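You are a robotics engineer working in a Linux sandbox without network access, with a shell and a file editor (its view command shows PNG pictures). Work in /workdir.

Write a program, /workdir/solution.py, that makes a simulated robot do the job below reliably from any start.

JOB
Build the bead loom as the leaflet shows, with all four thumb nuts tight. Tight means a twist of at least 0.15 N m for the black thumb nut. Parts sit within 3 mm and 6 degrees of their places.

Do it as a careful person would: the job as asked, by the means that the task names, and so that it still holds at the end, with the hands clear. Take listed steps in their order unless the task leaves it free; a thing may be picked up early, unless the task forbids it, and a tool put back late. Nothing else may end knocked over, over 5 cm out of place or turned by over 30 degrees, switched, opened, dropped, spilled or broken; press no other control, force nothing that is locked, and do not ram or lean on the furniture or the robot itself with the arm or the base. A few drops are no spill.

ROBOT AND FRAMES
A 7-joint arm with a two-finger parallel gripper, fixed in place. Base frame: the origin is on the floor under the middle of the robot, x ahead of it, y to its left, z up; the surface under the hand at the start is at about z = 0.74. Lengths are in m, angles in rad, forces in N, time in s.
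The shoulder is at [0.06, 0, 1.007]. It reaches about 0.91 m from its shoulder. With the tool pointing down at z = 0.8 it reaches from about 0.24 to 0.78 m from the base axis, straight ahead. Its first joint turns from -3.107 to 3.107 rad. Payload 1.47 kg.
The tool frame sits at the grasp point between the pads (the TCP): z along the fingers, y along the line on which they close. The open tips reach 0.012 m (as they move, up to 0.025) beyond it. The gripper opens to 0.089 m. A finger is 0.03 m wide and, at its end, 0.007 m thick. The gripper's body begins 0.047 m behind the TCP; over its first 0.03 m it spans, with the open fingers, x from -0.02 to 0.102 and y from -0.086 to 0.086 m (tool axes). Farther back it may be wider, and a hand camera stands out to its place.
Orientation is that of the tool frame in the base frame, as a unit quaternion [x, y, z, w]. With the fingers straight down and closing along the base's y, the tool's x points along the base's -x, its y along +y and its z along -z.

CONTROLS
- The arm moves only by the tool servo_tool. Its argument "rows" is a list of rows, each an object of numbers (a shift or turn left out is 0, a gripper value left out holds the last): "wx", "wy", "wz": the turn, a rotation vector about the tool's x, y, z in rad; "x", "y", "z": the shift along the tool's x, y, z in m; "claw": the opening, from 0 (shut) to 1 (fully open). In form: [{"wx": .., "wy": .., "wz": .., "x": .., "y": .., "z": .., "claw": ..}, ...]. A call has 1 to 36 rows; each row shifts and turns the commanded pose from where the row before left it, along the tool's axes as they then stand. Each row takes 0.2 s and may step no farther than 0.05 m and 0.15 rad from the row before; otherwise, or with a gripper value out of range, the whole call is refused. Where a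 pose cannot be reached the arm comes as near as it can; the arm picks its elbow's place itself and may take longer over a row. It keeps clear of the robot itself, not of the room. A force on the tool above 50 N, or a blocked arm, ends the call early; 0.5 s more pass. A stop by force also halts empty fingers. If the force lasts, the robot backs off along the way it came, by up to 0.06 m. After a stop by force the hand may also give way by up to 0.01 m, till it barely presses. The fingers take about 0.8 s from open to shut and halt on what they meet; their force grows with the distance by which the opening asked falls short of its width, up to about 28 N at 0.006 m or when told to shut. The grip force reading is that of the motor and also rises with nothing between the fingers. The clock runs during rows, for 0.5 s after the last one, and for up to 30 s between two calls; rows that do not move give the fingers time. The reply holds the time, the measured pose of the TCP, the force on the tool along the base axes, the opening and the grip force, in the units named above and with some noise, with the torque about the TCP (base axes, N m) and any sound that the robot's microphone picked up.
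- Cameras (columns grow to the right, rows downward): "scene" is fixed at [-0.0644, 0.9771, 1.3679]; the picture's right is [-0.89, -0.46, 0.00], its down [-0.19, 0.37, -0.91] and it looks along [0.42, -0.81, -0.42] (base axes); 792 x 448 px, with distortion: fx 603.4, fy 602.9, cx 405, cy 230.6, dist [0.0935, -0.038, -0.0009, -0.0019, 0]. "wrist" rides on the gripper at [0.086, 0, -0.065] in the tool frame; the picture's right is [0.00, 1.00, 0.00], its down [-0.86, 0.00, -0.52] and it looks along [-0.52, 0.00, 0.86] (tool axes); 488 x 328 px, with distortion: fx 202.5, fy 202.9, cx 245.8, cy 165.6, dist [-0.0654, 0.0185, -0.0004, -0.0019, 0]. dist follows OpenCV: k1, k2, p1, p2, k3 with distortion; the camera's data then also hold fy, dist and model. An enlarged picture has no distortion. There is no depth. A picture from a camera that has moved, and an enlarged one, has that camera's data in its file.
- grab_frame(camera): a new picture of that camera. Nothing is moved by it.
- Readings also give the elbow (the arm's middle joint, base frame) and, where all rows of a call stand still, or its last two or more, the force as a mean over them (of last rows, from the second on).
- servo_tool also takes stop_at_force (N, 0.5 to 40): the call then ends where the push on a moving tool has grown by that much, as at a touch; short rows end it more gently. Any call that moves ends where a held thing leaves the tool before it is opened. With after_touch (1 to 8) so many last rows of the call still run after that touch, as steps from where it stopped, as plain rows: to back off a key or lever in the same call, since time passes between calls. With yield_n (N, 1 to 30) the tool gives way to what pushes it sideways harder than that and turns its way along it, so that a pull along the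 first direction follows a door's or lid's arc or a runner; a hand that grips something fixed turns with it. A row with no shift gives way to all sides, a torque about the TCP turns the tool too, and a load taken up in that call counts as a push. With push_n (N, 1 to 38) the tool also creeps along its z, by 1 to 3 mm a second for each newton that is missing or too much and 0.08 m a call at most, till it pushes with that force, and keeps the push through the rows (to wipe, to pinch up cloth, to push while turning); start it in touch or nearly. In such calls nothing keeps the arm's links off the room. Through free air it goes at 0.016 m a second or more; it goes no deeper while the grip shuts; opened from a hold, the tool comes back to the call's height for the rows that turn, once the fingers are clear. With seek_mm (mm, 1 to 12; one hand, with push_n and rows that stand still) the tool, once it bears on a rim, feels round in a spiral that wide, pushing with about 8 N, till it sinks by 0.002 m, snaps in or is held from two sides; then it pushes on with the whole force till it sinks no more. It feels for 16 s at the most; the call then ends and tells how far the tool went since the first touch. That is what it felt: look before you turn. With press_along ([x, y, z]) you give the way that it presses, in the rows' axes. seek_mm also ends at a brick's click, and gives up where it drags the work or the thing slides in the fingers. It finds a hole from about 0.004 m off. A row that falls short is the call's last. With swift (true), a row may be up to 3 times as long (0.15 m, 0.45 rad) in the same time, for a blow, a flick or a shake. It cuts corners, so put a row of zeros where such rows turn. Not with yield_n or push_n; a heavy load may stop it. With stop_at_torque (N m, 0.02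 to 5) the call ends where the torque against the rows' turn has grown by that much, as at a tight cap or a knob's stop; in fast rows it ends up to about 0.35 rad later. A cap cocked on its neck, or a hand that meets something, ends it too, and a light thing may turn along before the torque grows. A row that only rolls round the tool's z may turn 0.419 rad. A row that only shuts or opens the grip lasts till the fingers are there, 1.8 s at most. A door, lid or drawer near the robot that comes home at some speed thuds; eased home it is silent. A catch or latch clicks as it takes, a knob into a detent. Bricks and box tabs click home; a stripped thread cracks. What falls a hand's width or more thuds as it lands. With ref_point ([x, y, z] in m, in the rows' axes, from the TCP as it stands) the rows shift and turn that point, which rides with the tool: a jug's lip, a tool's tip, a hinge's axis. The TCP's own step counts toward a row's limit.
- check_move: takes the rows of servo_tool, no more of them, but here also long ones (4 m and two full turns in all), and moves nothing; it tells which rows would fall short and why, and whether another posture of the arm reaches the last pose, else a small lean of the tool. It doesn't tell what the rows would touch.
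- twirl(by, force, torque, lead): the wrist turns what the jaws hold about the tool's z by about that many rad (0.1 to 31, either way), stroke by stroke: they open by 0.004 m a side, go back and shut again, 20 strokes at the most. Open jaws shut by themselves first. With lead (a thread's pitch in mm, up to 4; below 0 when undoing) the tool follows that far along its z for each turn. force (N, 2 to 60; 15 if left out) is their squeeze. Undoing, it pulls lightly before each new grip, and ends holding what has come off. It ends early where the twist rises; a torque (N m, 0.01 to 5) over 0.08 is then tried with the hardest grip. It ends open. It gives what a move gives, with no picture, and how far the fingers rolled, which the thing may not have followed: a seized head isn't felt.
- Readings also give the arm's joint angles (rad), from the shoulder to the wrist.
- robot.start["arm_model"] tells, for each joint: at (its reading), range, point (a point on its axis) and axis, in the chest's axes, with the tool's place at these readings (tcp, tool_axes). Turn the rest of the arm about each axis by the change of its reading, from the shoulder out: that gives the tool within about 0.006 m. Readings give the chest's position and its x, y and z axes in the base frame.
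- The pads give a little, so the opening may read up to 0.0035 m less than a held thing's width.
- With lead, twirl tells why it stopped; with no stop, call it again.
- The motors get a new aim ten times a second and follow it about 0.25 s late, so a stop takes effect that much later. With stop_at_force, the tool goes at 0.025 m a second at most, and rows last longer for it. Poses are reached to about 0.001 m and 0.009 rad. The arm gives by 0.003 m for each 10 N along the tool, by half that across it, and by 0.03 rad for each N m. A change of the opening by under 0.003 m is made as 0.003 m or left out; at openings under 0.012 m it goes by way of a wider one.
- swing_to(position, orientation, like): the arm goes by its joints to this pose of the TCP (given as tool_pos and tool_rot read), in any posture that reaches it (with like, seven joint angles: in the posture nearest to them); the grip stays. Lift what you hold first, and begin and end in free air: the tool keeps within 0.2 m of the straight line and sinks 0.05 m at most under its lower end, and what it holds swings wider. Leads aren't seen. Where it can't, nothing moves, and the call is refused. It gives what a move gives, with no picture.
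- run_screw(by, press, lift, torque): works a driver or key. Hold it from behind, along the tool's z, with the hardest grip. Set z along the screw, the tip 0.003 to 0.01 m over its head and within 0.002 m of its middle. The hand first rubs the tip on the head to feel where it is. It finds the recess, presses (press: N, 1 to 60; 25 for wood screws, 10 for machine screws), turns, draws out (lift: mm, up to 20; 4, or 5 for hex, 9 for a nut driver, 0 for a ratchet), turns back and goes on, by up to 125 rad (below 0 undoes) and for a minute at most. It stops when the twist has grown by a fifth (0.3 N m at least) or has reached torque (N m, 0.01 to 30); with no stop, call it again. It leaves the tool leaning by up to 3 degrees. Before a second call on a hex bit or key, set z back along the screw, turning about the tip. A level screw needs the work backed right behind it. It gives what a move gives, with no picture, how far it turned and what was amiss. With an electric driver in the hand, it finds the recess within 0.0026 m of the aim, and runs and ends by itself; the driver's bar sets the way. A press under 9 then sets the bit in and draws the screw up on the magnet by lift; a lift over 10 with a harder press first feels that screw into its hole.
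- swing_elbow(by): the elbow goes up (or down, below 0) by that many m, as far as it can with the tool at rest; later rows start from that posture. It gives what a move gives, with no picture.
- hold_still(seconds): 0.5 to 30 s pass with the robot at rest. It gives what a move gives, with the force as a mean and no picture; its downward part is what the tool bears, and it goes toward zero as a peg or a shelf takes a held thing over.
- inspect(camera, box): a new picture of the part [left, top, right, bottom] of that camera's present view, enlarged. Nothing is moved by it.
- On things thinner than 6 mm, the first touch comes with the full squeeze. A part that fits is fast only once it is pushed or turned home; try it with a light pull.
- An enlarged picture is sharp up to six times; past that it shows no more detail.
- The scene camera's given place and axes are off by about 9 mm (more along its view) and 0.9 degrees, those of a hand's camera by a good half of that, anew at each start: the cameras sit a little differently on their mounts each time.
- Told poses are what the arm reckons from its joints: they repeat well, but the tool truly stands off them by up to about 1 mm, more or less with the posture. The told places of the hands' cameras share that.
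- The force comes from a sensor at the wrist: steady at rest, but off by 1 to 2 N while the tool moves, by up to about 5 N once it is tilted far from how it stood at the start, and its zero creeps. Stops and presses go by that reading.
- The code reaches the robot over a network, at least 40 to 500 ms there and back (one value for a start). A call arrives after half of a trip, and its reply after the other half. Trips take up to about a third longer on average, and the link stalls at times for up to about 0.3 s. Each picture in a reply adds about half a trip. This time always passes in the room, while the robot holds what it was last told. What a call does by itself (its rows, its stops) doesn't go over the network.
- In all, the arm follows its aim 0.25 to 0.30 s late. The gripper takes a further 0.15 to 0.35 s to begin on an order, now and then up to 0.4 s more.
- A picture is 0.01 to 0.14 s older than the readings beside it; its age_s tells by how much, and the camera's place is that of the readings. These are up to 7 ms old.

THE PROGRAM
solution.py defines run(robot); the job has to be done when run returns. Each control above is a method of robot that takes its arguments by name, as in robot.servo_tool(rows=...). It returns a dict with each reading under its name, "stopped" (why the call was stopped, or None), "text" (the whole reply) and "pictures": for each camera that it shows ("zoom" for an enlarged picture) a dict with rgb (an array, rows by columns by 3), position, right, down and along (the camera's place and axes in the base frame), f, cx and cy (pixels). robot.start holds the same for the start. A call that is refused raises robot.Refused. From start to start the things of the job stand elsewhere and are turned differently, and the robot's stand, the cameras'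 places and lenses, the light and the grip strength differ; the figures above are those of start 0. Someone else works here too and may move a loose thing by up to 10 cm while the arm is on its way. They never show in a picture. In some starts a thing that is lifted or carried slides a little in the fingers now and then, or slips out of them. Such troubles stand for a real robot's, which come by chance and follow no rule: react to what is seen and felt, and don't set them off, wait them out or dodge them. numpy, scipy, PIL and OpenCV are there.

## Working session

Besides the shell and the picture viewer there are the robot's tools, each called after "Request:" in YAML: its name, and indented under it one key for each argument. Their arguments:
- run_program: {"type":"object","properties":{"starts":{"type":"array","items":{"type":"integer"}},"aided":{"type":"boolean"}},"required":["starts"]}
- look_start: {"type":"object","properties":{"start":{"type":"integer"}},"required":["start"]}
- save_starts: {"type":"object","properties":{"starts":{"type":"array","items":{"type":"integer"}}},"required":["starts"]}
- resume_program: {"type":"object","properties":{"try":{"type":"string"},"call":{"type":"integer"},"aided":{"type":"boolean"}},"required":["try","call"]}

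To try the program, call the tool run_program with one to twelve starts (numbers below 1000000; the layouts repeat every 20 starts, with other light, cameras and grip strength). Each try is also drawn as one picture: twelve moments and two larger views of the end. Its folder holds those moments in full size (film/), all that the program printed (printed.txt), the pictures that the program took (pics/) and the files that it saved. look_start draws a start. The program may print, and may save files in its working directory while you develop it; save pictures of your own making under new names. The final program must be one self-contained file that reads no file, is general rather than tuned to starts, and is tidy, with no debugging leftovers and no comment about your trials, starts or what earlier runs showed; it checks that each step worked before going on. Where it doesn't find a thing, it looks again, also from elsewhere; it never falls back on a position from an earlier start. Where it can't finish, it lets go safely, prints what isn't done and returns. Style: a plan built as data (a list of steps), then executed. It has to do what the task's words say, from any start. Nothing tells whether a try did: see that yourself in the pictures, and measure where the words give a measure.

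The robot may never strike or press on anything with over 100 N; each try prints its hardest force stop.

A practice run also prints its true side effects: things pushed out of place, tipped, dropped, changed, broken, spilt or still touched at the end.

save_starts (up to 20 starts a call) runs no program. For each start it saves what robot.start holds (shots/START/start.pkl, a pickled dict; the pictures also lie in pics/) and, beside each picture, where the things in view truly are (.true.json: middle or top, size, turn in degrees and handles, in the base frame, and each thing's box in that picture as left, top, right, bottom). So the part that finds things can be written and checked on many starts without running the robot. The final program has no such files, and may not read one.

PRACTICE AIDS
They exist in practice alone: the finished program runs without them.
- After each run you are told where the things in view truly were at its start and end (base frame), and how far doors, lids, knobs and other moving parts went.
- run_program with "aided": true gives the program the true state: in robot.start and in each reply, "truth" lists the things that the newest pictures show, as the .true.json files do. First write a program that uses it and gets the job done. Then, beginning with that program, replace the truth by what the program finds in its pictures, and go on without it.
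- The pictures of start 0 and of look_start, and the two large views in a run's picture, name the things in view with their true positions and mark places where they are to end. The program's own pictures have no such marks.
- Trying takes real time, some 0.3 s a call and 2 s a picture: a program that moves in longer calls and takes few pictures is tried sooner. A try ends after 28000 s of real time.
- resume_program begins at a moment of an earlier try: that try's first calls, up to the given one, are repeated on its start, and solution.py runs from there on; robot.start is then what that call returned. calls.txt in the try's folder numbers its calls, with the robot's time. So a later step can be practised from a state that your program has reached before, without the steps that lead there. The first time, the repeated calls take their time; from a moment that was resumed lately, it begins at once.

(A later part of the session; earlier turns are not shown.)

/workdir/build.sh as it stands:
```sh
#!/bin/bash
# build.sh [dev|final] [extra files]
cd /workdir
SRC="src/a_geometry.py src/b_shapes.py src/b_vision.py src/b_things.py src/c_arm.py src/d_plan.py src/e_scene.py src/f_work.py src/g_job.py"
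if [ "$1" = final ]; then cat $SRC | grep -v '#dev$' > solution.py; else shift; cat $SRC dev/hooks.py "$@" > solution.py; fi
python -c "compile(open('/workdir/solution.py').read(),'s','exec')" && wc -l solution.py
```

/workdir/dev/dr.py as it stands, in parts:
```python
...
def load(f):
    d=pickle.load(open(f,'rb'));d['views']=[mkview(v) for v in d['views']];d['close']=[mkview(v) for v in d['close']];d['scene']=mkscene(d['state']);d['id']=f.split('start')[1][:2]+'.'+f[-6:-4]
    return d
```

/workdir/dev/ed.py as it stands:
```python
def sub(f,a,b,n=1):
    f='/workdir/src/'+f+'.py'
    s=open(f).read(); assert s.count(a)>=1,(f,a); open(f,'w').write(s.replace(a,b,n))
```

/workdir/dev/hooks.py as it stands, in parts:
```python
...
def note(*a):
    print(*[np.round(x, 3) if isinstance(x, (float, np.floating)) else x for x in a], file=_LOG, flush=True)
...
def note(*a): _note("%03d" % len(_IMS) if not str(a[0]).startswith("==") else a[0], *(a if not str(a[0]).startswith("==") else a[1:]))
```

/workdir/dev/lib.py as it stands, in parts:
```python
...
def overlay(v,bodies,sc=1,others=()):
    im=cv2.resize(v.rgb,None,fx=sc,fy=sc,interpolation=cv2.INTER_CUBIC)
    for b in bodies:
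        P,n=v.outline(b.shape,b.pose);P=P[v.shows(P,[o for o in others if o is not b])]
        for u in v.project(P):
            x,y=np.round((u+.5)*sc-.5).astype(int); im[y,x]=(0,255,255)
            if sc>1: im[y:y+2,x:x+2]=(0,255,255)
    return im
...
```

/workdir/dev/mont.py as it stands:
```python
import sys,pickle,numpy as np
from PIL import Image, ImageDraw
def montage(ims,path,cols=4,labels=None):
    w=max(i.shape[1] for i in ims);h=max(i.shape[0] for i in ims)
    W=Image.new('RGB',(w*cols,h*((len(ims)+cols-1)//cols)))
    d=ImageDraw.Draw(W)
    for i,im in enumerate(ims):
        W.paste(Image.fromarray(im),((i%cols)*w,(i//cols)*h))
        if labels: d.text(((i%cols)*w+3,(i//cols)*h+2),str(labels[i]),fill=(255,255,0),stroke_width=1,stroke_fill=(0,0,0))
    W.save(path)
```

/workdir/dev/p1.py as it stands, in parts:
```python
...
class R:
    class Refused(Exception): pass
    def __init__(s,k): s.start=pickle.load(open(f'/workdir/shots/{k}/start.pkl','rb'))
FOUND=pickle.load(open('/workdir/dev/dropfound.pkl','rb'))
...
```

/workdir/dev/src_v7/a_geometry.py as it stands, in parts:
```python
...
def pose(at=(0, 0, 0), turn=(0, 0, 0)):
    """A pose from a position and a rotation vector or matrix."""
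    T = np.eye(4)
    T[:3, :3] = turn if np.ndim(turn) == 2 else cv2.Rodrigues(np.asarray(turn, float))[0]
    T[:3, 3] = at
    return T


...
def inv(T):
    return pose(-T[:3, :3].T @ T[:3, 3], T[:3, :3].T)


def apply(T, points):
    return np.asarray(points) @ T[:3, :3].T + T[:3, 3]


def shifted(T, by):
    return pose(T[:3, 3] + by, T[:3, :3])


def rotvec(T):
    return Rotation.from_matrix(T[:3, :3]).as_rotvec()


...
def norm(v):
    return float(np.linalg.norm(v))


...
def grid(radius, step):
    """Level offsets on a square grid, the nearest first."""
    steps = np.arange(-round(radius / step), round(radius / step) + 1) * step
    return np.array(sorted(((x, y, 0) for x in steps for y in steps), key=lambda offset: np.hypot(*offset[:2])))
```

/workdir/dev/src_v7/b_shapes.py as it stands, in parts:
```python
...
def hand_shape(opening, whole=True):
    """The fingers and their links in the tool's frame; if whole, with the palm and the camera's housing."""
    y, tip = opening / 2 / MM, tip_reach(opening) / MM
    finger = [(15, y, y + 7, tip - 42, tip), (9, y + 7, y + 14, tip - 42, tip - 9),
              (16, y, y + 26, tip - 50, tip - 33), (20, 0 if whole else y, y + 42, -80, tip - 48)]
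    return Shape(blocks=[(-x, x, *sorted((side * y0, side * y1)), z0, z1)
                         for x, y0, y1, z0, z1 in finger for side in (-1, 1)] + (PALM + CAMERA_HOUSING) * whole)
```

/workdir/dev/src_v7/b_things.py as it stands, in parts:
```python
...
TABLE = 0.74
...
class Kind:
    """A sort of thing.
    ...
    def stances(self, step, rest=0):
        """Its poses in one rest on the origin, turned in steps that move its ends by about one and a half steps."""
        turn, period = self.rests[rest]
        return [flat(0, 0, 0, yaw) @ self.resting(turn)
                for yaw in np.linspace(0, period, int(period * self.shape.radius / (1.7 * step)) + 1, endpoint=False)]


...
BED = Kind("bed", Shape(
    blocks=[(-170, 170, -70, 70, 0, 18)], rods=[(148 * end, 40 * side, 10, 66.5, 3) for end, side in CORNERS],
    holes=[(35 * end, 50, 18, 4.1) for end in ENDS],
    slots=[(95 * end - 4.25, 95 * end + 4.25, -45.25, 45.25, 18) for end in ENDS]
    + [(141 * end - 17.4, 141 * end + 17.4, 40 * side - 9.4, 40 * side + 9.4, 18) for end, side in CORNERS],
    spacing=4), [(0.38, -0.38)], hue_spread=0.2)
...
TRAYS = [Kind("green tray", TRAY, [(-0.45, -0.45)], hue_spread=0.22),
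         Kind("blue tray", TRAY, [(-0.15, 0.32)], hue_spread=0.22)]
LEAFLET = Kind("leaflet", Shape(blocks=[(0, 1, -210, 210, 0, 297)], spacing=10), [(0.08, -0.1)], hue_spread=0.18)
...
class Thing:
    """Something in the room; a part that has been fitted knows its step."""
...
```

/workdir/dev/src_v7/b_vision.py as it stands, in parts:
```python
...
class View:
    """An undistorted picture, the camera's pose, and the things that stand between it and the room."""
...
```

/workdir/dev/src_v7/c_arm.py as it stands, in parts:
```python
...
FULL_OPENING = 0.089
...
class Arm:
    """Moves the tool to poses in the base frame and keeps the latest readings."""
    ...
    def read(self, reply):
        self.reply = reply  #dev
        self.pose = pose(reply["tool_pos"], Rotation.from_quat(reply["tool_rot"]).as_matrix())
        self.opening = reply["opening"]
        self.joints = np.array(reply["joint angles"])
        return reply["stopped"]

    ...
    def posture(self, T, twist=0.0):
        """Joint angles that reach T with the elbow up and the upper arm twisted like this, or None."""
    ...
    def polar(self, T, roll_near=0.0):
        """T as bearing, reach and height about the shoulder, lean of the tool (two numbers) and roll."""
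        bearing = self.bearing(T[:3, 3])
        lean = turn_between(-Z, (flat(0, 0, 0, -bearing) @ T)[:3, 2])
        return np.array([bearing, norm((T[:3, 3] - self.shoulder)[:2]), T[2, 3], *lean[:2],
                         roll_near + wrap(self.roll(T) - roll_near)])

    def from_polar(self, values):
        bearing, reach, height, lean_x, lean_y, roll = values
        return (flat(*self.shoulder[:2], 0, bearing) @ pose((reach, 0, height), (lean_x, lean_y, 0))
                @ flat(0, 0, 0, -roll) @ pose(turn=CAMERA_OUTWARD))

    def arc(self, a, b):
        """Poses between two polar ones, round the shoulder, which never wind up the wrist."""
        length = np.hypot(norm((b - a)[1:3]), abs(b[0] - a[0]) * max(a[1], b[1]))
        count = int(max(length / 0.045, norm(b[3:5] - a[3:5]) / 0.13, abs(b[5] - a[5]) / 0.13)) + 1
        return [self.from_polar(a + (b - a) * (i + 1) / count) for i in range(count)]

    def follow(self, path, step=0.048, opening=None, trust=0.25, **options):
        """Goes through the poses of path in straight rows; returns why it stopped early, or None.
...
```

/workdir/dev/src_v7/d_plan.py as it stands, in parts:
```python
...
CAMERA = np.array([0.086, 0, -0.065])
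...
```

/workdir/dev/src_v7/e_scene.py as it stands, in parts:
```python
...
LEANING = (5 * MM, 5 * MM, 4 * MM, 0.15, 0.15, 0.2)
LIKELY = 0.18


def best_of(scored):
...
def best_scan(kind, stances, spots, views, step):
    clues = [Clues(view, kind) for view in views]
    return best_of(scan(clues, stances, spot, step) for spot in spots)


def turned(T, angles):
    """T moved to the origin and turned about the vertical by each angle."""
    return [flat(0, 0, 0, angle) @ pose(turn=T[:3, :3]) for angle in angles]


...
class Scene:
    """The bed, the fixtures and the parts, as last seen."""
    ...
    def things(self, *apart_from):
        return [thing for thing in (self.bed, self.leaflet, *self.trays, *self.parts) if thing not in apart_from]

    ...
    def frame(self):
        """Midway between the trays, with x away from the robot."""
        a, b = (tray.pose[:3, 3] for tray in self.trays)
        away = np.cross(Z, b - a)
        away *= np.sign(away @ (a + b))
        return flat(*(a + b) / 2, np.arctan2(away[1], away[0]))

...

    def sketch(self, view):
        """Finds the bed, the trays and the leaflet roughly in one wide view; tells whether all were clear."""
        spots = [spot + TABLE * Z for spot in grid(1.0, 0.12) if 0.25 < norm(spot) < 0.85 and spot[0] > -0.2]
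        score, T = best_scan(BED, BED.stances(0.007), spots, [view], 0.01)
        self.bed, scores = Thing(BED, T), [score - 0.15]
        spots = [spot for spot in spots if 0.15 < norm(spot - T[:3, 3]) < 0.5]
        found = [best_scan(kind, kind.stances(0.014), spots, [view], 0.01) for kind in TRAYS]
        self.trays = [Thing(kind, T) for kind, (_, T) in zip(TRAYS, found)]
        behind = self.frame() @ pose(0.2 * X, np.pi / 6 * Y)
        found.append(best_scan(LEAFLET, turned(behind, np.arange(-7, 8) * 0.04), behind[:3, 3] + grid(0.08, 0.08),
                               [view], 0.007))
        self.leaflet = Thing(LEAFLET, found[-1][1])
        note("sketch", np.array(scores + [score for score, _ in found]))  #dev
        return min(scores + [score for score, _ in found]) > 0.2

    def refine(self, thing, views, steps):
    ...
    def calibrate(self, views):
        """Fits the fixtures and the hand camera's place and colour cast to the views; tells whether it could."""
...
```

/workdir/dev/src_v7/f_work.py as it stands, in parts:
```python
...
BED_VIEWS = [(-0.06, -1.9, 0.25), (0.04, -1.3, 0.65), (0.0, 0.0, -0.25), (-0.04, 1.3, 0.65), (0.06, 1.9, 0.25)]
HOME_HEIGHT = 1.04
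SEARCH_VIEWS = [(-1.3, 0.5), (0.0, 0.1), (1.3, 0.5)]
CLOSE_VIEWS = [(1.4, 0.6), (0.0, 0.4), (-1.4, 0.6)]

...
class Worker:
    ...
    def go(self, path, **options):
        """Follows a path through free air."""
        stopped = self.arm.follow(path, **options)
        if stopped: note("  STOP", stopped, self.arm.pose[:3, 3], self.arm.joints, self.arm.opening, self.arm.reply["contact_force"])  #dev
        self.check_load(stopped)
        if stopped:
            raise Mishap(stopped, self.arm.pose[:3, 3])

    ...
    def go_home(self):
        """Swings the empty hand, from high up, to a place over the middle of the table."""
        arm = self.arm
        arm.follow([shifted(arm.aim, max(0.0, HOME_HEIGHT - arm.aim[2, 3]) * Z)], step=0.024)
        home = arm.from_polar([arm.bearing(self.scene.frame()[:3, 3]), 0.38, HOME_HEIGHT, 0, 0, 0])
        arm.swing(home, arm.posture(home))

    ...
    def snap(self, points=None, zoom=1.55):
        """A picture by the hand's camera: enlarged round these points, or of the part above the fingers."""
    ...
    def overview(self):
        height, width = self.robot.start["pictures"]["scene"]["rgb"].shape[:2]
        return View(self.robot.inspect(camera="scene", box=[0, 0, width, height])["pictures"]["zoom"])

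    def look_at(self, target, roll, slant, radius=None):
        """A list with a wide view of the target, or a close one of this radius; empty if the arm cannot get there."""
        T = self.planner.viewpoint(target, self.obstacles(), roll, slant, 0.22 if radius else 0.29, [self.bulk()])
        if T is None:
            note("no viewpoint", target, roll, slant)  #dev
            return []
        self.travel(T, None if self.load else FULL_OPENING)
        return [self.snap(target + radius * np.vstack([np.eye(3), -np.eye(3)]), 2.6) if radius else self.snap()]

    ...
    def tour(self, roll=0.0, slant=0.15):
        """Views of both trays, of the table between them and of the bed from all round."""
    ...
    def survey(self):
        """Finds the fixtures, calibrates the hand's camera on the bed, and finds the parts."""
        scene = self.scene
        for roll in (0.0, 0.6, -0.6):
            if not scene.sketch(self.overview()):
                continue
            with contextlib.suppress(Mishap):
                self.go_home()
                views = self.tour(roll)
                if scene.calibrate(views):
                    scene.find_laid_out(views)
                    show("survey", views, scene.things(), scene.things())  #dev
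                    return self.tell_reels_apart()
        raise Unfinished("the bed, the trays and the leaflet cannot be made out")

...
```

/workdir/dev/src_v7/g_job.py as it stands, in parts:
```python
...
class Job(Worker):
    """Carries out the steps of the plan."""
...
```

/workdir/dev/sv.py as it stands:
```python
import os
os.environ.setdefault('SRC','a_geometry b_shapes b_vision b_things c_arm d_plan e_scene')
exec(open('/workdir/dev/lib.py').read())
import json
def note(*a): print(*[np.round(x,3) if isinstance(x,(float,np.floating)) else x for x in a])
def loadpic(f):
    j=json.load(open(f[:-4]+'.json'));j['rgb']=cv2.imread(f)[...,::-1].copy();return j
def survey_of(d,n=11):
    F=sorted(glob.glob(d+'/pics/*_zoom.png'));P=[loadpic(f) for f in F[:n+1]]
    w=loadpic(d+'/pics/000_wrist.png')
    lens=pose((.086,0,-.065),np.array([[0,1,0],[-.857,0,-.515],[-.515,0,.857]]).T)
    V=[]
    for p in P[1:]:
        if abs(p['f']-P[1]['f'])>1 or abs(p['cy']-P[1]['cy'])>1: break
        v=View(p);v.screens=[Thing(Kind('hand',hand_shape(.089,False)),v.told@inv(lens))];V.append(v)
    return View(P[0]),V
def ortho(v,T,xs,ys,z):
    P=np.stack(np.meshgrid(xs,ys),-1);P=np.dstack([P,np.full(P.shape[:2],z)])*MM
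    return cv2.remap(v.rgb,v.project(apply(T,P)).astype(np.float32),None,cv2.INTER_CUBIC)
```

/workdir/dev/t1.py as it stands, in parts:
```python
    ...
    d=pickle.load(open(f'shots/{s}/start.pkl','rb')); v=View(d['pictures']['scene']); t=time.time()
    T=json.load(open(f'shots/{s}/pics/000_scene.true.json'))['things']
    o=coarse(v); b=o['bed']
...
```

```bash
cd /workdir && ls runs/023_start170 runs/023_start170/pics | head -40; cat runs/023_start170/calls.txt | cut -c1-100 | head -34; cat dev/lib.py | head -60; cat dev/d9.py
```

```text
runs/023_start170:
calls.txt
film
film.png
pics
printed.txt
solution.py

runs/023_start170/pics:
000_scene.json
000_scene.png
000_wrist.json
000_wrist.png
001_zoom.json
001_zoom.png
007_zoom.json
007_zoom.png
009_zoom.json
009_zoom.png
011_zoom.json
011_zoom.png
015_zoom.json
015_zoom.png
017_zoom.json
017_zoom.png
020_zoom.json
020_zoom.png
022_zoom.json
022_zoom.png
025_zoom.json
025_zoom.png
028_zoom.json
028_zoom.png
030_zoom.json
030_zoom.png
032_zoom.json
032_zoom.png
033_zoom.json
033_zoom.png
039_zoom.json
1 0.1 s inspect
2 8.4 s servo_tool
3 12.0 s swing_to
4 13.8 s servo_tool
5 13.9 s inspect
6 15.3 s servo_tool
7 15.4 s inspect
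8 16.5 s servo_tool
9 16.6 s inspect
10 20.7 s servo_tool
11 22.1 s swing_to
12 22.3 s inspect
13 24.4 s servo_tool
14 24.5 s inspect
15 29.0 s servo_tool
16 29.1 s inspect
17 33.5 s servo_tool
18 33.6 s inspect
19 35.7 s servo_tool
20 35.8 s inspect
21 42.7 s servo_tool
22 42.7 s inspect
23 43.8 s servo_tool
24 43.9 s inspect
25 45.4 s servo_tool
26 45.5 s inspect
27 57.6 s inspect
28 70.2 s servo_tool
29 72.0 s swing_to
30 74.7 s servo_tool
31 74.8 s inspect
32 76.2 s servo_tool
33 76.3 s inspect
34 77.4 s servo_tool
import sys,pickle,glob,time,os
sys.path.insert(0,'/workdir/dev')
from mont import montage
for _f in os.environ.get('SRC','a_geometry b_shapes b_vision b_things c_arm d_plan').split(): exec(compile(open(f'/workdir/src/{_f}.py').read(),_f,'exec'))
np.set_printoptions(precision=3,suppress=True,linewidth=170)
def overlay(v,bodies,sc=1,others=()):
    im=cv2.resize(v.rgb,None,fx=sc,fy=sc,interpolation=cv2.INTER_CUBIC)
    for b in bodies:
        P,n=v.outline(b.shape,b.pose);P=P[v.shows(P,[o for o in others if o is not b])]
        for u in v.project(P):
            x,y=np.round((u+.5)*sc-.5).astype(int); im[y,x]=(0,255,255)
            if sc>1: im[y:y+2,x:x+2]=(0,255,255)
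    return im
def truth_body(t):
    n=t['name'];x,y,z=t['centre'];a=np.radians(t['yaw']);f=t['foot_top_z'][0]
    if n=='warp roller': return Thing(ROLLER,flat(x,y,.7555,a+np.pi/2)@pose(turn=(0,np.pi/2,0)))
    s={'loom bed':BED,'loom post':POST,'red warp comb':COMB,'reel pin':PIN,'red thread reel':REEL,'white thread reel':REEL,'black thumb nut':NUT}[n]
    return Thing(s,flat(x,y,f,a))
SETS=sorted(glob.glob('/workdir/runs/00[89]*/log.pkl'))
def undist(pic):
    K=np.array([[pic['f'],0,pic['cx']],[0,pic['fy'],pic['cy']],[0,0,1]]); K2=K.copy(); K2[1,1]=pic['f']
    return dict(pic,rgb=cv2.undistort(pic['rgb'],K,np.array(pic['dist']),None,K2))
exec(open('/workdir/dev/sv.py').read())
from multiprocessing import Pool
import re,io,contextlib
def one(d):
    o,V=survey_of(d);sc=Scene();buf=io.StringIO();t0=time.time()
    with contextlib.redirect_stdout(buf):
        ok=sc.sketch(o);ok2=sc.calibrate(V);t1=time.time();sc.find_laid_out(V)
    old=[]
    for l in open(d+'/log.txt'):
        if l.startswith('==') or l.startswith('  move') or 'seen' in l: break
        m=re.match(r'\s*adopt (.*?) ([\d.]+) \[(.*?)\]',l)
        if m: old.append((m[1],np.array(m[3].split(),float)*MM))
    miss=[(k,p) for k,p in old if not any(q.kind.name==k and norm(q.middle-p)<.003 for q in sc.parts)]
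    L=buf.getvalue().split('\n');mins={}
    for l in L:
        m=re.match(r'\s*adopt (.*?) ([\d.]+) ',l)
        if m: mins[m[1][:4]]=min(mins.get(m[1][:4],9),round(float(m[2]),2))
    print(d[-2:],ok,ok2,len(V),len(sc.parts),len(old),[l for l in L if l.startswith('sketch')][0][7:],[l[5:10] for l in L if l.startswith('tray')],*[mins.get(k.name[:4]) for k in KINDS],'MISS' if miss else '',[(k,np.round(min([norm(q.middle-p)/MM for q in sc.parts if q.kind.name==k]+[999]),1)) for k,p in miss] or '','%.0f+%.0fs'%(t1-t0,time.time()-t1),flush=True)
    pickle.dump(dict(cast=sc.cast,mount=sc.mount,bed=sc.bed.pose,leaflet=sc.leaflet.pose,trays=[t.pose for t in sc.trays],parts=[(p.kind.name,p.pose,None) for p in sc.parts]),open(d+'/state.pkl','wb'))
D=[d for a in sys.argv[1:] for d in sorted(glob.glob('/workdir/runs/'+a))]
with Pool(2) as p: p.map(one,D,1)
```

View /workdir/runs/023_start170/film.png

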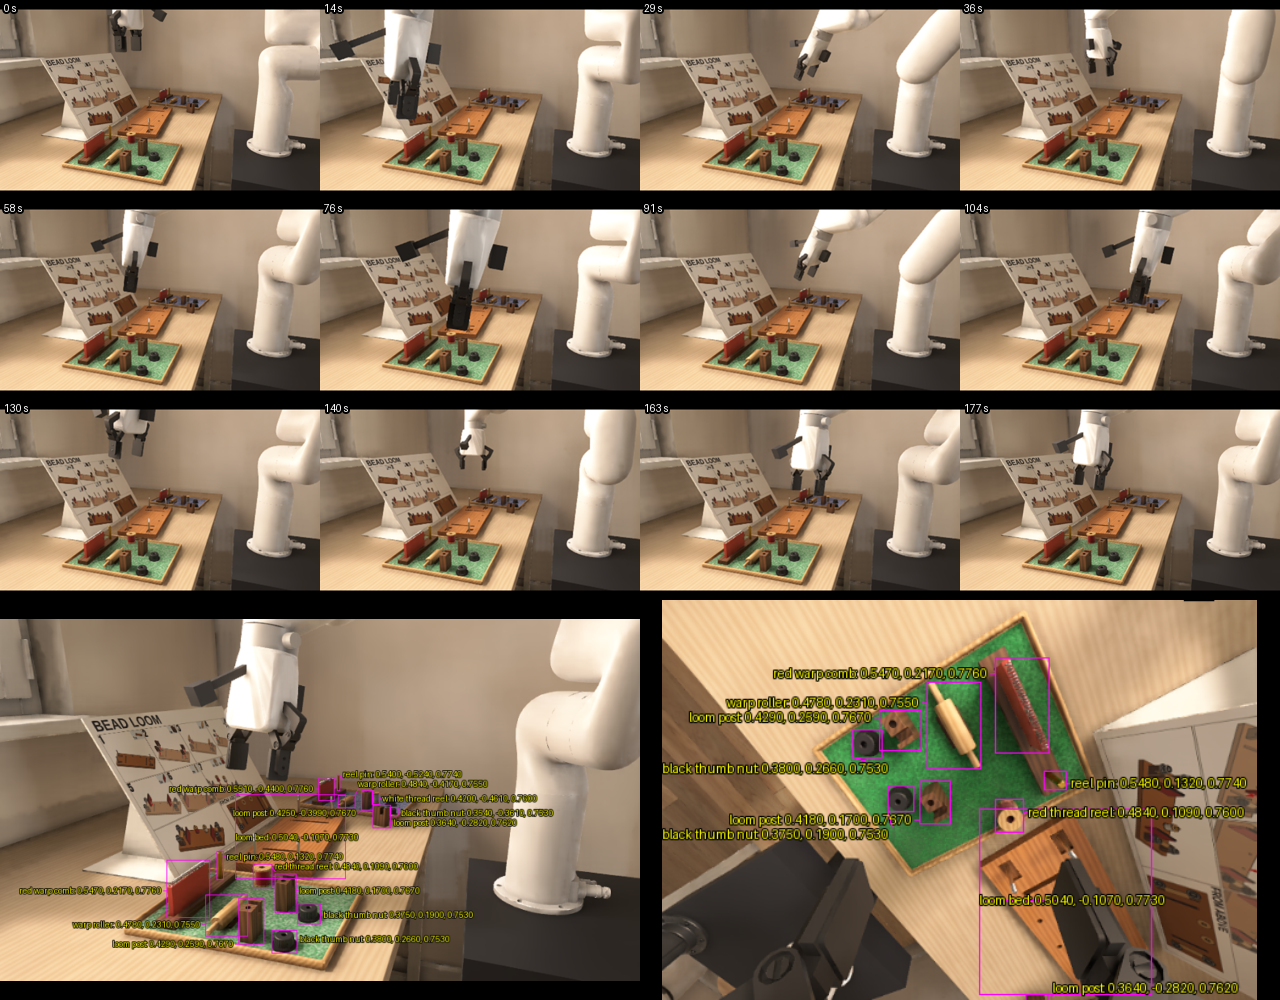

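```bash
cd /workdir && cat dev/sv.py; cat runs/023_start170/pics/001_zoom.json; echo; ls runs/023_start170/pics/*.png | tr '\n' ' ' | sed 's#runs/023_start170/pics/##g'
```

```text
import os
os.environ.setdefault('SRC','a_geometry b_shapes b_vision b_things c_arm d_plan e_scene')
exec(open('/workdir/dev/lib.py').read())
import json
def note(*a): print(*[np.round(x,3) if isinstance(x,(float,np.floating)) else x for x in a])
def loadpic(f):
    j=json.load(open(f[:-4]+'.json'));j['rgb']=cv2.imread(f)[...,::-1].copy();return j
def survey_of(d,n=11):
    F=sorted(glob.glob(d+'/pics/*_zoom.png'));P=[loadpic(f) for f in F[:n+1]]
    w=loadpic(d+'/pics/000_wrist.png')
    lens=pose((.086,0,-.065),np.array([[0,1,0],[-.857,0,-.515],[-.515,0,.857]]).T)
    V=[]
    for p in P[1:]:
        if abs(p['f']-P[1]['f'])>1 or abs(p['cy']-P[1]['cy'])>1: break
        v=View(p);v.screens=[Thing(Kind('hand',hand_shape(.089,False)),v.told@inv(lens))];V.append(v)
    return View(P[0]),V
def ortho(v,T,xs,ys,z):
    P=np.stack(np.meshgrid(xs,ys),-1);P=np.dstack([P,np.full(P.shape[:2],z)])*MM
    return cv2.remap(v.rgb,v.project(apply(T,P)).astype(np.float32),None,cv2.INTER_CUBIC)
{"position": [0.1774, 0.7344, 1.0704], "right": [-0.9527, -0.304, 0.0], "down": [-0.0807, 0.2528, -0.9641], "along": [0.2931, -0.9185, -0.2654], "f": 575.0, "cx": 402.9, "cy": 229.6, "age_s": 0.016}
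000_scene.png 000_wrist.png 001_zoom.png 007_zoom.png 009_zoom.png 011_zoom.png 015_zoom.png 017_zoom.png 020_zoom.png 022_zoom.png 025_zoom.png 028_zoom.png 030_zoom.png 032_zoom.png 033_zoom.png 039_zoom.png 042_zoom.png 044_zoom.png 048_zoom.png 050_zoom.png 053_zoom.png 057_zoom.png 059_zoom.png 063_zoom.png 065_zoom.png 067_zoom.png 068_zoom.png 074_zoom.png 076_zoom.png 078_zoom.png 082_zoom.png 084_zoom.png 087_zoom.png 089_zoom.png 091_zoom.png 095_zoom.png 097_zoom.png 099_zoom.png 
```

```bash
cd /workdir && export OMP_NUM_THREADS=1 OPENBLAS_NUM_THREADS=1 && cat > dev/q1.py <<'E'
exec(open('/workdir/dev/sv.py').read())
d='/workdir/runs/023_start170'
F=sorted(glob.glob(d+'/pics/*_zoom.png'));P=[loadpic(f) for f in F]
lens=pose((.086,0,-.065),np.array([[0,1,0],[-.857,0,-.515],[-.515,0,.857]]).T)
groups=[]
for p in P:
    if abs(p['f']-575)<1: groups.append([View(p)])
    else:
        v=View(p);v.screens=[Thing(Kind('hand',hand_shape(.089,False)),v.told@inv(lens))];groups[-1].append(v)
ims=[]
for o,*V in groups:
    sc=Scene();print(sc.sketch(o),len(V))
    for t in sc.things(): print('  ',t.kind.name,t.pose[:3,3],np.degrees(rotvec(t.pose)))
    ims.append(overlay(o,sc.things()))
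    print(sc.calibrate(V))
    for t in sc.things(): print('  ',t.kind.name,t.pose[:3,3],np.degrees(rotvec(t.pose)))
montage(ims,'/workdir/pics/c.png',2)
E
python dev/q1.py
```

```text
sketch [0.452 0.363 0.311 0.518]
True 11
   bed [ 0.51 -0.11  0.74] [ 0.   0.  97.2]
   leaflet [0.535 0.284 0.74 ] [-1.281 29.982  4.782]
   green tray [0.42 0.2  0.74] [ 0.     0.    86.087]
   blue tray [0.41 0.42 0.74] [ 0.     0.    93.913]
calibrated 0.873
tray 0.701 0.02 0.522
tray 0.233 0.063 0.053
False
   bed [ 0.504 -0.106  0.74 ] [ 0.068 -0.026 95.894]
   leaflet [0.532 0.277 0.74 ] [-0.289 30.006  1.046]
   green tray [0.457 0.192 0.74 ] [-0.001 -0.003  0.586]
   blue tray [0.383 0.391 0.74 ] [  -0.006   -0.01  -179.896]
sketch [0.452 0.366 0.312 0.514]
True 11
   bed [ 0.51 -0.11  0.74] [ 0.   0.  97.2]
   leaflet [0.535 0.284 0.74 ] [-1.281 29.982  4.782]
   green tray [0.42 0.2  0.74] [ 0.     0.    86.087]
   blue tray [0.41 0.42 0.74] [ 0.     0.    93.913]
calibrated 0.88
tray 0.752 0.029 0.514
tray 0.259 0.059 0.054
False
   bed [ 0.504 -0.106  0.739] [ 0.063 -0.052 95.882]
   leaflet [0.552 0.281 0.739] [ 1.543 29.974 -5.77 ]
   green tray [0.457 0.192 0.739] [-0.001 -0.009  0.659]
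   blue tray [0.383 0.391 0.739] [  -0.006   -0.004 -179.596]
sketch [0.452 0.365 0.314 0.515]
True 11
   bed [ 0.51 -0.11  0.74] [ 0.   0.  97.2]
   leaflet [0.535 0.284 0.74 ] [-1.281 29.982  4.782]
   green tray [0.42 0.2  0.74] [ 0.     0.    86.087]
   blue tray [0.41 0.42 0.74] [ 0.     0.    93.913]
calibrated 0.885
tray 0.682 0.015 0.528
tray 0.247 0.061 0.051
False
   bed [ 0.504 -0.107  0.739] [ 0.044 -0.016 95.838]
   leaflet [0.535 0.279 0.739] [-0.104 30.004  0.393]
   green tray [0.457 0.192 0.739] [-0.01   0.001  0.509]
   blue tray [0.384 0.392 0.739] [  0.008   0.02  179.966]
```

View /workdir/pics/c.png

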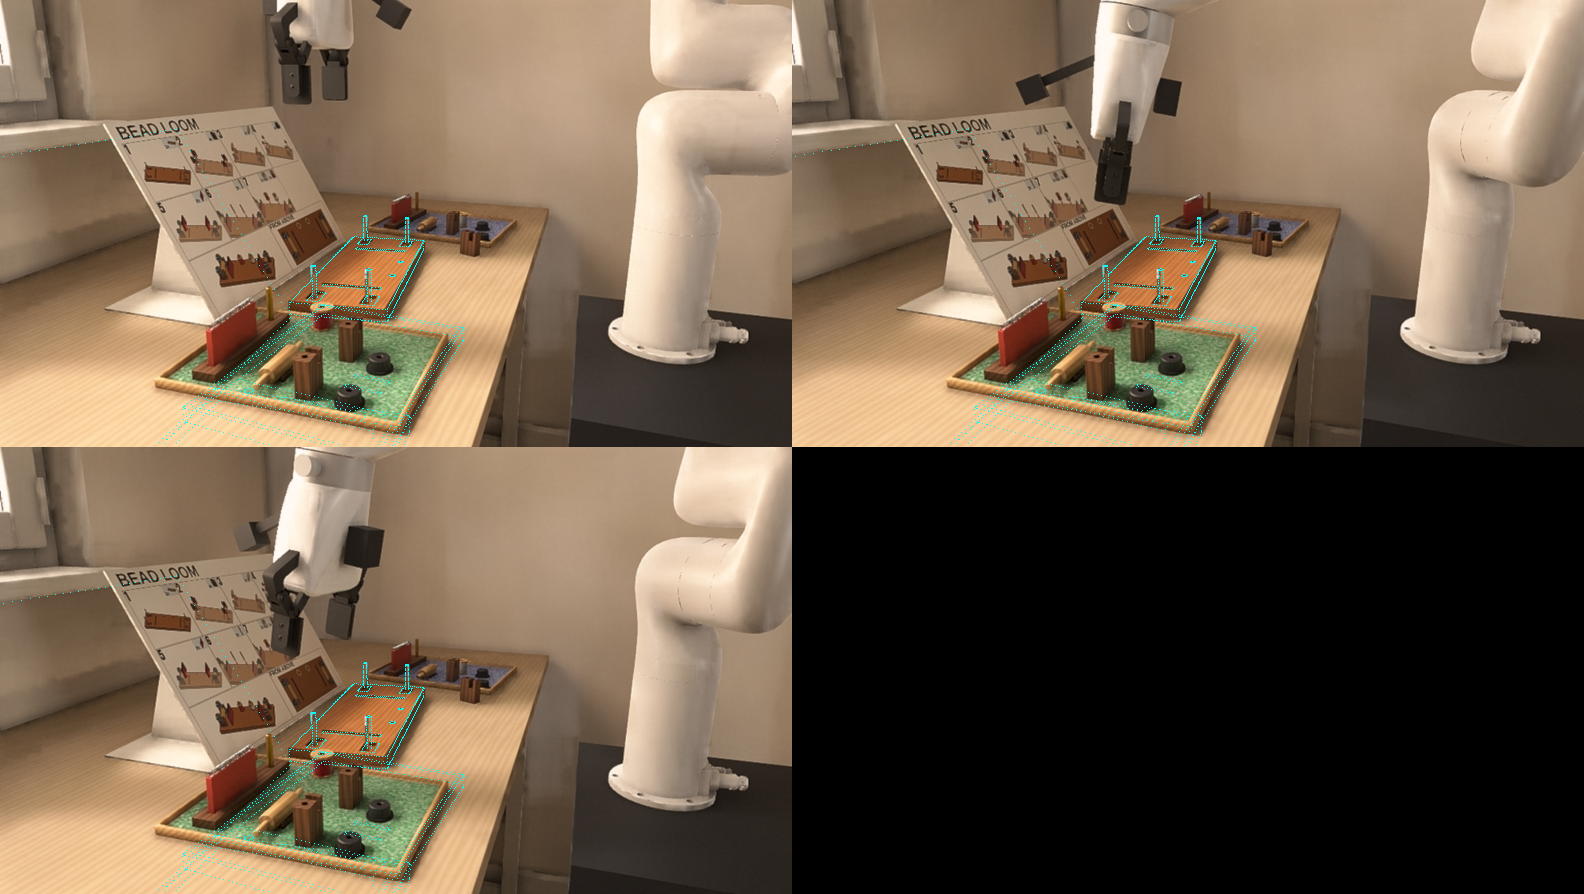

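```bash
cd /workdir && ls shots | wc -l; ls shots/$(ls shots | head -1) shots/$(ls shots | head -1)/pics; export OMP_NUM_THREADS=1 && cat > dev/q2.py <<'E'
exec(open('/workdir/dev/sv.py').read())
D=sorted(glob.glob('/workdir/runs/02[23]_*'))
ims=[];L=[]
for d in D[:24:2]:
    ims.append(cv2.imread(d+'/pics/000_wrist.png')[...,::-1].copy());L.append(d[-3:])
montage(ims,'/workdir/pics/c.png',4,labels=L)
for s in sorted(glob.glob('/workdir/shots/*/start.pkl'),key=lambda s:int(s.split('/')[-2]))[:20]:
    st=pickle.load(open(s,'rb'));tr=json.load(open(s.replace('start.pkl','pics/000_scene.true.json')))
    tr=tr if isinstance(tr,list) else tr.get('things',tr)
    bed=[t for t in tr if t['name']=='loom bed'][0]['centre'];combs=[t['centre'] for t in tr if 'comb' in t['name']]
    b=lambda p:np.arctan2(p[1],p[0]-.06)
    print(s.split('/')[-2],np.round(st['tool_pos'],2),np.round(st['tool_rot'],2),'bearing %.2f bed %.2f r %.2f'%(b(st['tool_pos']),b(bed),np.hypot(bed[0]-.06,bed[1])),np.round([b(c) for c in combs],2),np.round(st['pictures']['scene']['position'],2))
E
python dev/q2.py
```

```text
20
shots/0:
pics
start.pkl

shots/0/pics:
000_scene.json
000_scene.png
000_scene.true.json
000_wrist.json
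000_wrist.png
000_wrist.true.json
0 [ 0.44 -0.15  1.04] [-0.  1.  0.  0.] bearing -0.39 bed -0.26 r 0.48 [ 0.43 -0.7 ] [-0.06  0.98  1.37]
1 [0.46 0.05 1.04] [0. 1. 0. 0.] bearing 0.13 bed 0.73 r 0.48 [1.3  0.25] [-0.45  0.37  1.2 ]
2 [0.46 0.08 1.03] [0. 1. 0. 0.] bearing 0.20 bed 0.63 r 0.58 [1.16 0.27] [-0.33  0.33  1.23]
3 [0.31 0.3  1.01] [0. 1. 0. 0.] bearing 0.87 bed 0.85 r 0.62 [1.29 0.41] [-0.3   0.86  1.11]
4 [0.39 0.28 1.07] [0. 1. 0. 0.] bearing 0.71 bed 0.90 r 0.45 [1.38 0.33] [-0.89  0.58  1.18]
5 [0.22 0.38 1.  ] [0. 1. 0. 0.] bearing 1.17 bed 0.53 r 0.56 [1.13 0.16] [-0.65  0.61  1.25]
6 [ 0.46 -0.08  0.99] [0. 1. 0. 0.] bearing -0.19 bed 0.75 r 0.45 [1.3  0.22] [-0.4   0.64  1.16]
7 [0.39 0.13 1.05] [0. 1. 0. 0.] bearing 0.37 bed 0.47 r 0.47 [1.15 0.11] [-0.38  0.59  1.09]
8 [ 0.46 -0.06  1.06] [0. 1. 0. 0.] bearing -0.14 bed 0.53 r 0.51 [1.21 0.2 ] [-0.38  0.37  1.27]
9 [0.22 0.37 1.05] [0. 1. 0. 0.] bearing 1.16 bed 0.78 r 0.55 [1.23 0.29] [-0.37  0.62  1.24]
10 [0.36 0.12 1.09] [-0.  1.  0.  0.] bearing 0.40 bed -0.24 r 0.46 [ 0.42 -0.73] [-0.09  0.94  1.35]
11 [ 0.44 -0.28  1.06] [-0.  1.  0. -0.] bearing -0.64 bed -0.25 r 0.45 [ 0.45 -0.71] [-0.12  0.89  1.43]
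12 [0.46 0.27 1.03] [0. 1. 0. 0.] bearing 0.60 bed 0.63 r 0.54 [1.2 0.2] [-0.4   0.34  1.17]
13 [ 0.46 -0.    0.99] [-0.  1. -0.  0.] bearing -0.01 bed 0.66 r 0.62 [1.18 0.27] [-0.38  0.41  1.16]
14 [0.35 0.11 1.09] [0. 1. 0. 0.] bearing 0.35 bed 0.84 r 0.45 [1.36 0.29] [-0.47  0.6   1.11]
15 [0.37 0.12 1.02] [0. 1. 0. 0.] bearing 0.38 bed -0.05 r 0.40 [ 0.55 -0.58] [0.03 0.79 1.15]
16 [0.49 0.02 1.04] [0. 1. 0. 0.] bearing 0.05 bed -0.37 r 0.48 [ 0.37 -0.76] [0.05 0.92 1.39]
17 [ 0.14 -0.35  1.05] [-0.  1.  0.  0.] bearing -1.35 bed -0.38 r 0.41 [ 0.4  -0.71] [0.19 0.74 1.09]
18 [0.46 0.27 1.02] [0. 1. 0. 0.] bearing 0.59 bed 0.83 r 0.58 [1.33 0.34] [-0.75  0.69  1.3 ]
19 [0.24 0.43 1.01] [-0.  1.  0.  0.] bearing 1.17 bed 0.50 r 0.46 [1.14 0.12] [-0.66  0.49  1.4 ]
```

View /workdir/pics/c.png

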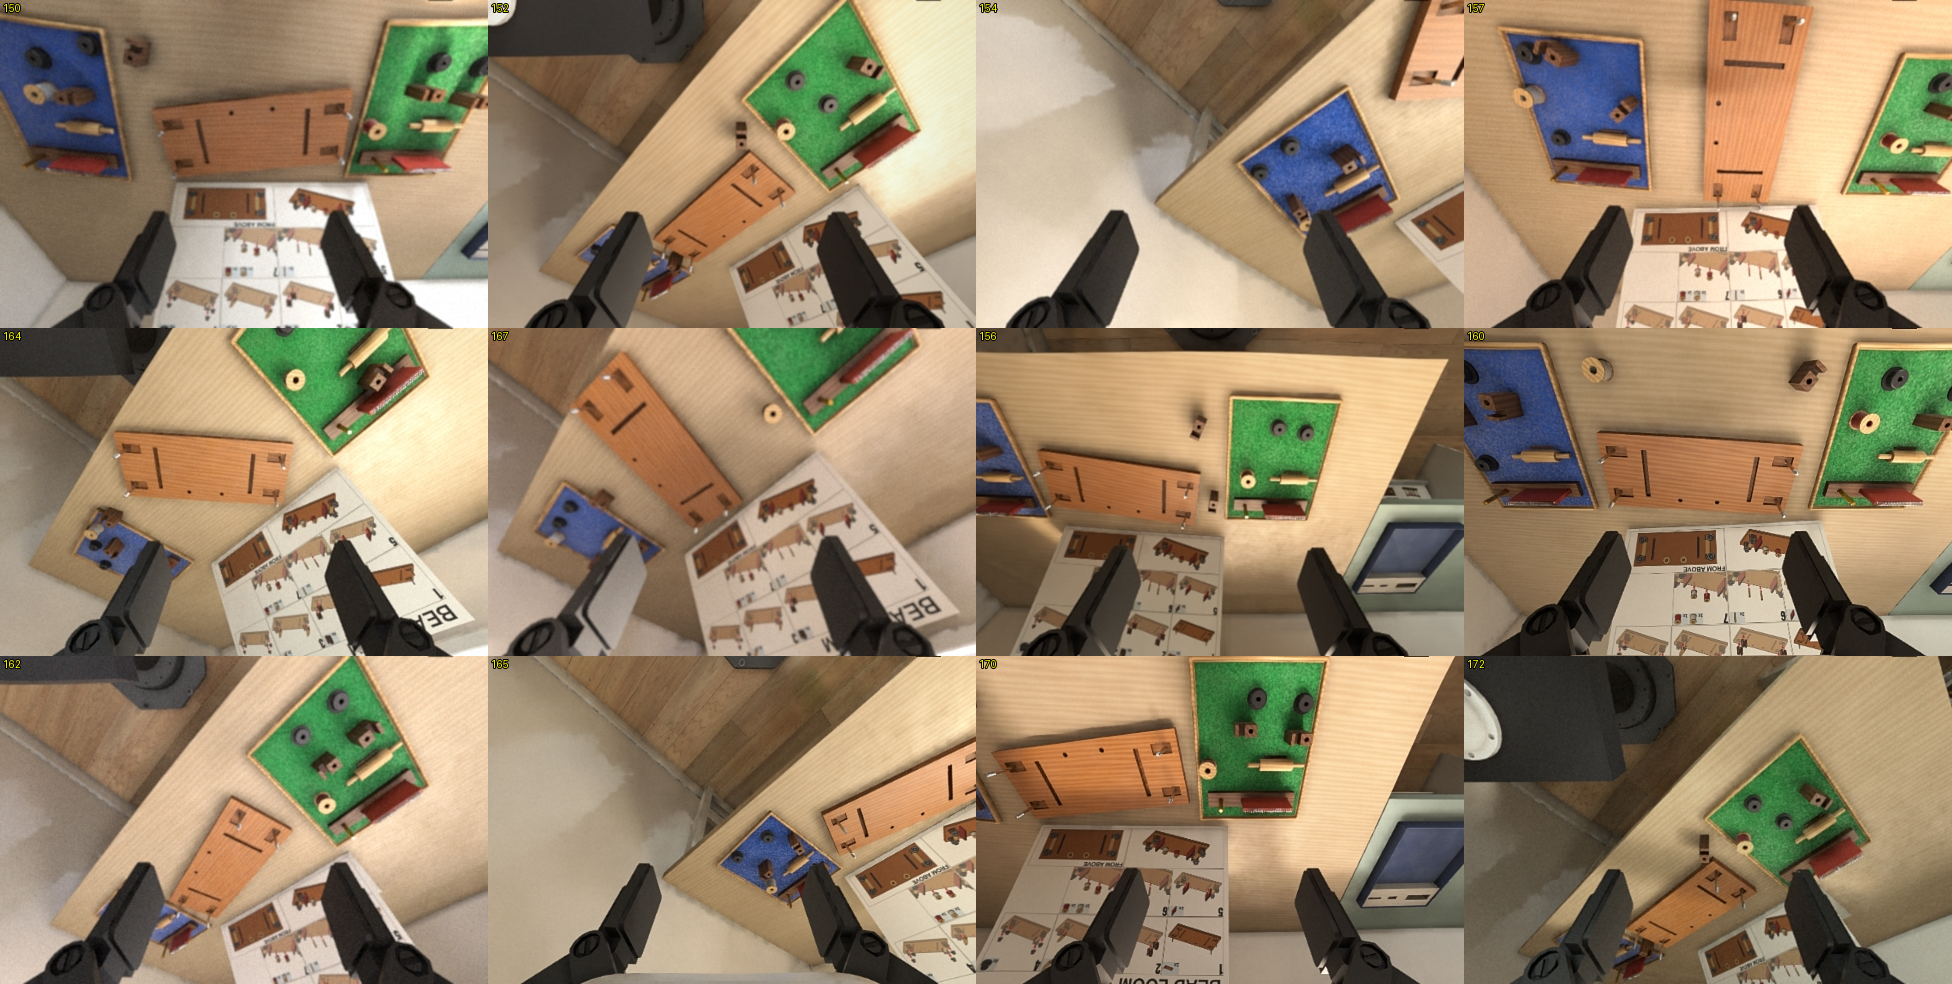

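```bash
cd /workdir && cat dev/ed.py dev/hooks.py; cat dev/x_smoke.py; cat > /tmp/e1.py <<'E'
exec(open('/workdir/dev/ed.py').read())
sub('e_scene','''    def sketch(self, view):
        """Finds the bed, the trays and the leaflet roughly in one wide view; tells whether all were clear."""
        spots = [spot + TABLE * Z for spot in grid(1.0, 0.12) if 0.25 < norm(spot) < 0.85 and spot[0] > -0.2]
        score, T = best_scan(BED, BED.stances(0.007), spots, [view], 0.01)
        self.bed, scores = Thing(BED, T), [score - 0.15]
        spots = [spot for spot in spots if 0.15 < norm(spot - T[:3, 3]) < 0.5]
        found = [best_scan(kind, kind.stances(0.014), spots, [view], 0.01) for kind in TRAYS]
        self.trays = [Thing(kind, T) for kind, (_, T) in zip(TRAYS, found)]
        behind = self.frame() @ pose(0.2 * X, np.pi / 6 * Y)
        found.append(best_scan(LEAFLET, turned(behind, np.arange(-7, 8) * 0.04), behind[:3, 3] + grid(0.08, 0.08),
                               [view], 0.007))
        self.leaflet = Thing(LEAFLET, found[-1][1])
        note("sketch", np.array(scores + [score for score, _ in found]))  #dev
        return min(scores + [score for score, _ in found]) > 0.2
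''','''    def spot_bed(self, views):
        """Takes the likeliest place within the arm's reach for the bed's; returns how likely that is."""
        score, T = best_scan(BED, BED.stances(0.007), WITHIN_REACH, views, 0.01)
        self.bed = Thing(BED, T)
        return score

    def sketch(self, views):
        """Finds the bed, the trays and the leaflet roughly in wide views; tells whether all were clear."""
        scores = [self.spot_bed(views)]
        spots = [spot for spot in WITHIN_REACH if 0.15 < norm(spot - self.bed.pose[:3, 3]) < 0.5]
        found = [best_scan(kind, kind.stances(0.014), spots, views, 0.01) for kind in TRAYS]
        self.trays = [Thing(kind, T) for kind, (_, T) in zip(TRAYS, found)]
        behind = self.frame() @ pose(0.2 * X, np.pi / 6 * Y)
        found.append(best_scan(LEAFLET, turned(behind, np.arange(-7, 8) * 0.04), behind[:3, 3] + grid(0.08, 0.08),
                               views, 0.007))
        self.leaflet = Thing(LEAFLET, found[-1][1])
        note("sketch", np.array(scores + [score for score, _ in found]))  #dev
        return min(scores + [score for score, _ in found]) > 0.2
''')
sub('e_scene','''LIKELY = 0.18
''','''LIKELY = 0.18
WITHIN_REACH = [spot + TABLE * Z for spot in grid(1.0, 0.12) if 0.25 < norm(spot) < 0.85 and spot[0] > -0.2]
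''')
sub('f_work','''HOME_HEIGHT = 1.04
''','''HOME_HEIGHT = 1.04
LOOKOUTS = [(0.45, 1.1, 0.3, 0.0), (0.5, 1.07, 0.55, 0.6), (0.4, 1.15, 0.8, -0.6)]
''')
sub('f_work','''        """Swings the empty hand, from high up, to a place over the middle of the table."""
        arm = self.arm
        arm.follow([shifted(arm.aim, max(0.0, HOME_HEIGHT - arm.aim[2, 3]) * Z)], step=0.024)
        home = arm.from_polar([arm.bearing(self.scene.frame()[:3, 3]), 0.38, HOME_HEIGHT, 0, 0, 0])
''','''        """Swings the empty hand, from high up, to a place before the bed."""
        arm = self.arm
        arm.follow([shifted(arm.aim, max(0.0, HOME_HEIGHT - arm.aim[2, 3]) * Z)], step=0.024)
        home = arm.from_polar([arm.bearing(self.scene.bed.middle), 0.38, HOME_HEIGHT, 0, 0, 0])
''')
sub('f_work','''    def look_at(self, target, roll, slant, radius=None):''','''    def fly_over(self, reach, height, spread):
        """Three views of the whole table from high above everything, so far apart in bearing."""
        arm, views = self.arm, []
        self.go_home()
        for bearing in arm.bearing(self.scene.bed.middle) + np.array([-spread, 0, spread]):
            self.go(arm.arc(arm.polar(arm.aim), np.array([bearing, reach, height, 0, -0.6, 0])), opening=FULL_OPENING)
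            views.append(self.snap(zoom=1))
        return views

    def look_at(self, target, roll, slant, radius=None):''')
sub('f_work','''        for roll in (0.0, 0.6, -0.6):
            if not scene.sketch(self.overview()):
                continue
            with contextlib.suppress(Mishap):
                self.go_home()
                views = self.tour(roll)
''','''        scene.spot_bed([self.overview()])
        for *lookout, roll in LOOKOUTS:
            with contextlib.suppress(Mishap):
                if not scene.sketch(self.fly_over(*lookout)):
                    continue
                views = self.tour(roll)
''')
E
python /tmp/e1.py
cat > dev/x_fly.py <<'E'


def run(robot):
    job = Job(robot)
    job.scene.spot_bed([job.overview()])
    for *lookout, roll in LOOKOUTS:
        job.fly_over(*lookout)
        note("joints", job.arm.joints)
E
./build.sh dev dev/x_fly.py
```

```text
def sub(f,a,b,n=1):
    f='/workdir/src/'+f+'.py'
    s=open(f).read(); assert s.count(a)>=1,(f,a); open(f,'w').write(s.replace(a,b,n))


# dev hooks
import time as _time
np.set_printoptions(precision=2, suppress=True, linewidth=200)
_LOG = open("log.txt", "w")
_IMS = []
def note(*a):
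    print(*[np.round(x, 3) if isinstance(x, (float, np.floating)) else x for x in a], file=_LOG, flush=True)
def _overlay(v, bodies, others=()):
    im = v.rgb.copy()
    for b in bodies:
        P, n = v.outline(b.shape, b.pose); P = P[v.shows(P, [o for o in others if o is not b])]
        im[v.pixels(P)] = (0, 255, 255)
    return im
def show(tag, views, bodies, others=()):
    for v in views:
        _IMS.append(0)
        cv2.imwrite(f"v{len(_IMS):03d}_{tag}.jpg", _overlay(v, bodies, others)[..., ::-1], [cv2.IMWRITE_JPEG_QUALITY, 92])
import pickle as _pickle
def _state(s): return dict(mount=s.mount, cast=s.cast, bed=s.bed.pose, leaflet=s.leaflet.pose, trays=[t.pose for t in s.trays],
                           parts=[(p.kind.name, p.pose, p.step.name if p.step else None) for p in s.parts])
_choose = Job.choose
def _choose2(self, step):
    _pickle.dump(dict(state=_state(self.scene), step=step.name), open("s%05d.pkl" % self.arm.reply["time_s"], "wb"))
    return _choose(self, step)
Job.choose = _choose2
_note = note
def note(*a): _note("%03d" % len(_IMS) if not str(a[0]).startswith("==") else a[0], *(a if not str(a[0]).startswith("==") else a[1:]))
_P.update(post=1.0, comb=0.0)
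_steps = [PLAN[0], PLAN[10]]
def _build(self):
    self._rng = np.random.default_rng(int(self.robot.start["pictures"]["scene"]["rgb"].sum()) % 100000)
    self.survey()
    for step in (PLAN[10], PLAN[11]): self.carry_out(step)
    self._slip = True
    self.carry_out(PLAN[0])
    self.review()
Job.build = _build
2117 solution.py
```

```bash
cd /workdir && export OMP_NUM_THREADS=1 && cat > dev/q3.py <<'E'
exec(open('/workdir/dev/sv.py').read())
class R: start=pickle.load(open('/workdir/shots/0/start.pkl','rb'))
arm=Arm(R)
for reach,h in [(0.38,1.04),(0.45,1.1),(0.5,1.07),(0.4,1.15)]:
    T=arm.from_polar([0.3,reach,h,0,-0.6,0]);print(reach,h,arm.posture(T),apply(T,CAMERA),apply(T,hand_shape(.089).corners)[:,2].min())
E
python dev/q3.py; sed -n '/def survey/,/raise Unf/p' src/f_work.py
```

```text
0.38 1.04 [ 0.299 -0.785  0.     2.723  0.     0.603 -0.   ] [0.456 0.123 1.142] 1.0216189672352785
0.45 1.1 [ 0.299 -0.532  0.     2.398  0.     0.676 -0.   ] [0.523 0.143 1.202] 1.0816189672352785
0.5 1.07 [ 0.299 -0.333  0.     2.329  0.     0.546 -0.   ] [0.571 0.158 1.172] 1.0516189672352785
0.4 1.15 [ 0.299 -0.706  0.     2.366  0.     0.881 -0.   ] [0.475 0.128 1.252] 1.1316189672352783
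    def survey(self):
        """Finds the fixtures, calibrates the hand's camera on the bed, and finds the parts."""
        scene = self.scene
        scene.spot_bed([self.overview()])
        for *lookout, roll in LOOKOUTS:
            with contextlib.suppress(Mishap):
                if not scene.sketch(self.fly_over(*lookout)):
                    continue
                views = self.tour(roll)
                if scene.calibrate(views):
                    scene.find_laid_out(views)
                    show("survey", views, scene.things(), scene.things())  #dev
                    return self.tell_reels_apart()
        raise Unfinished("the bed, the trays and the leaflet cannot be made out")
```

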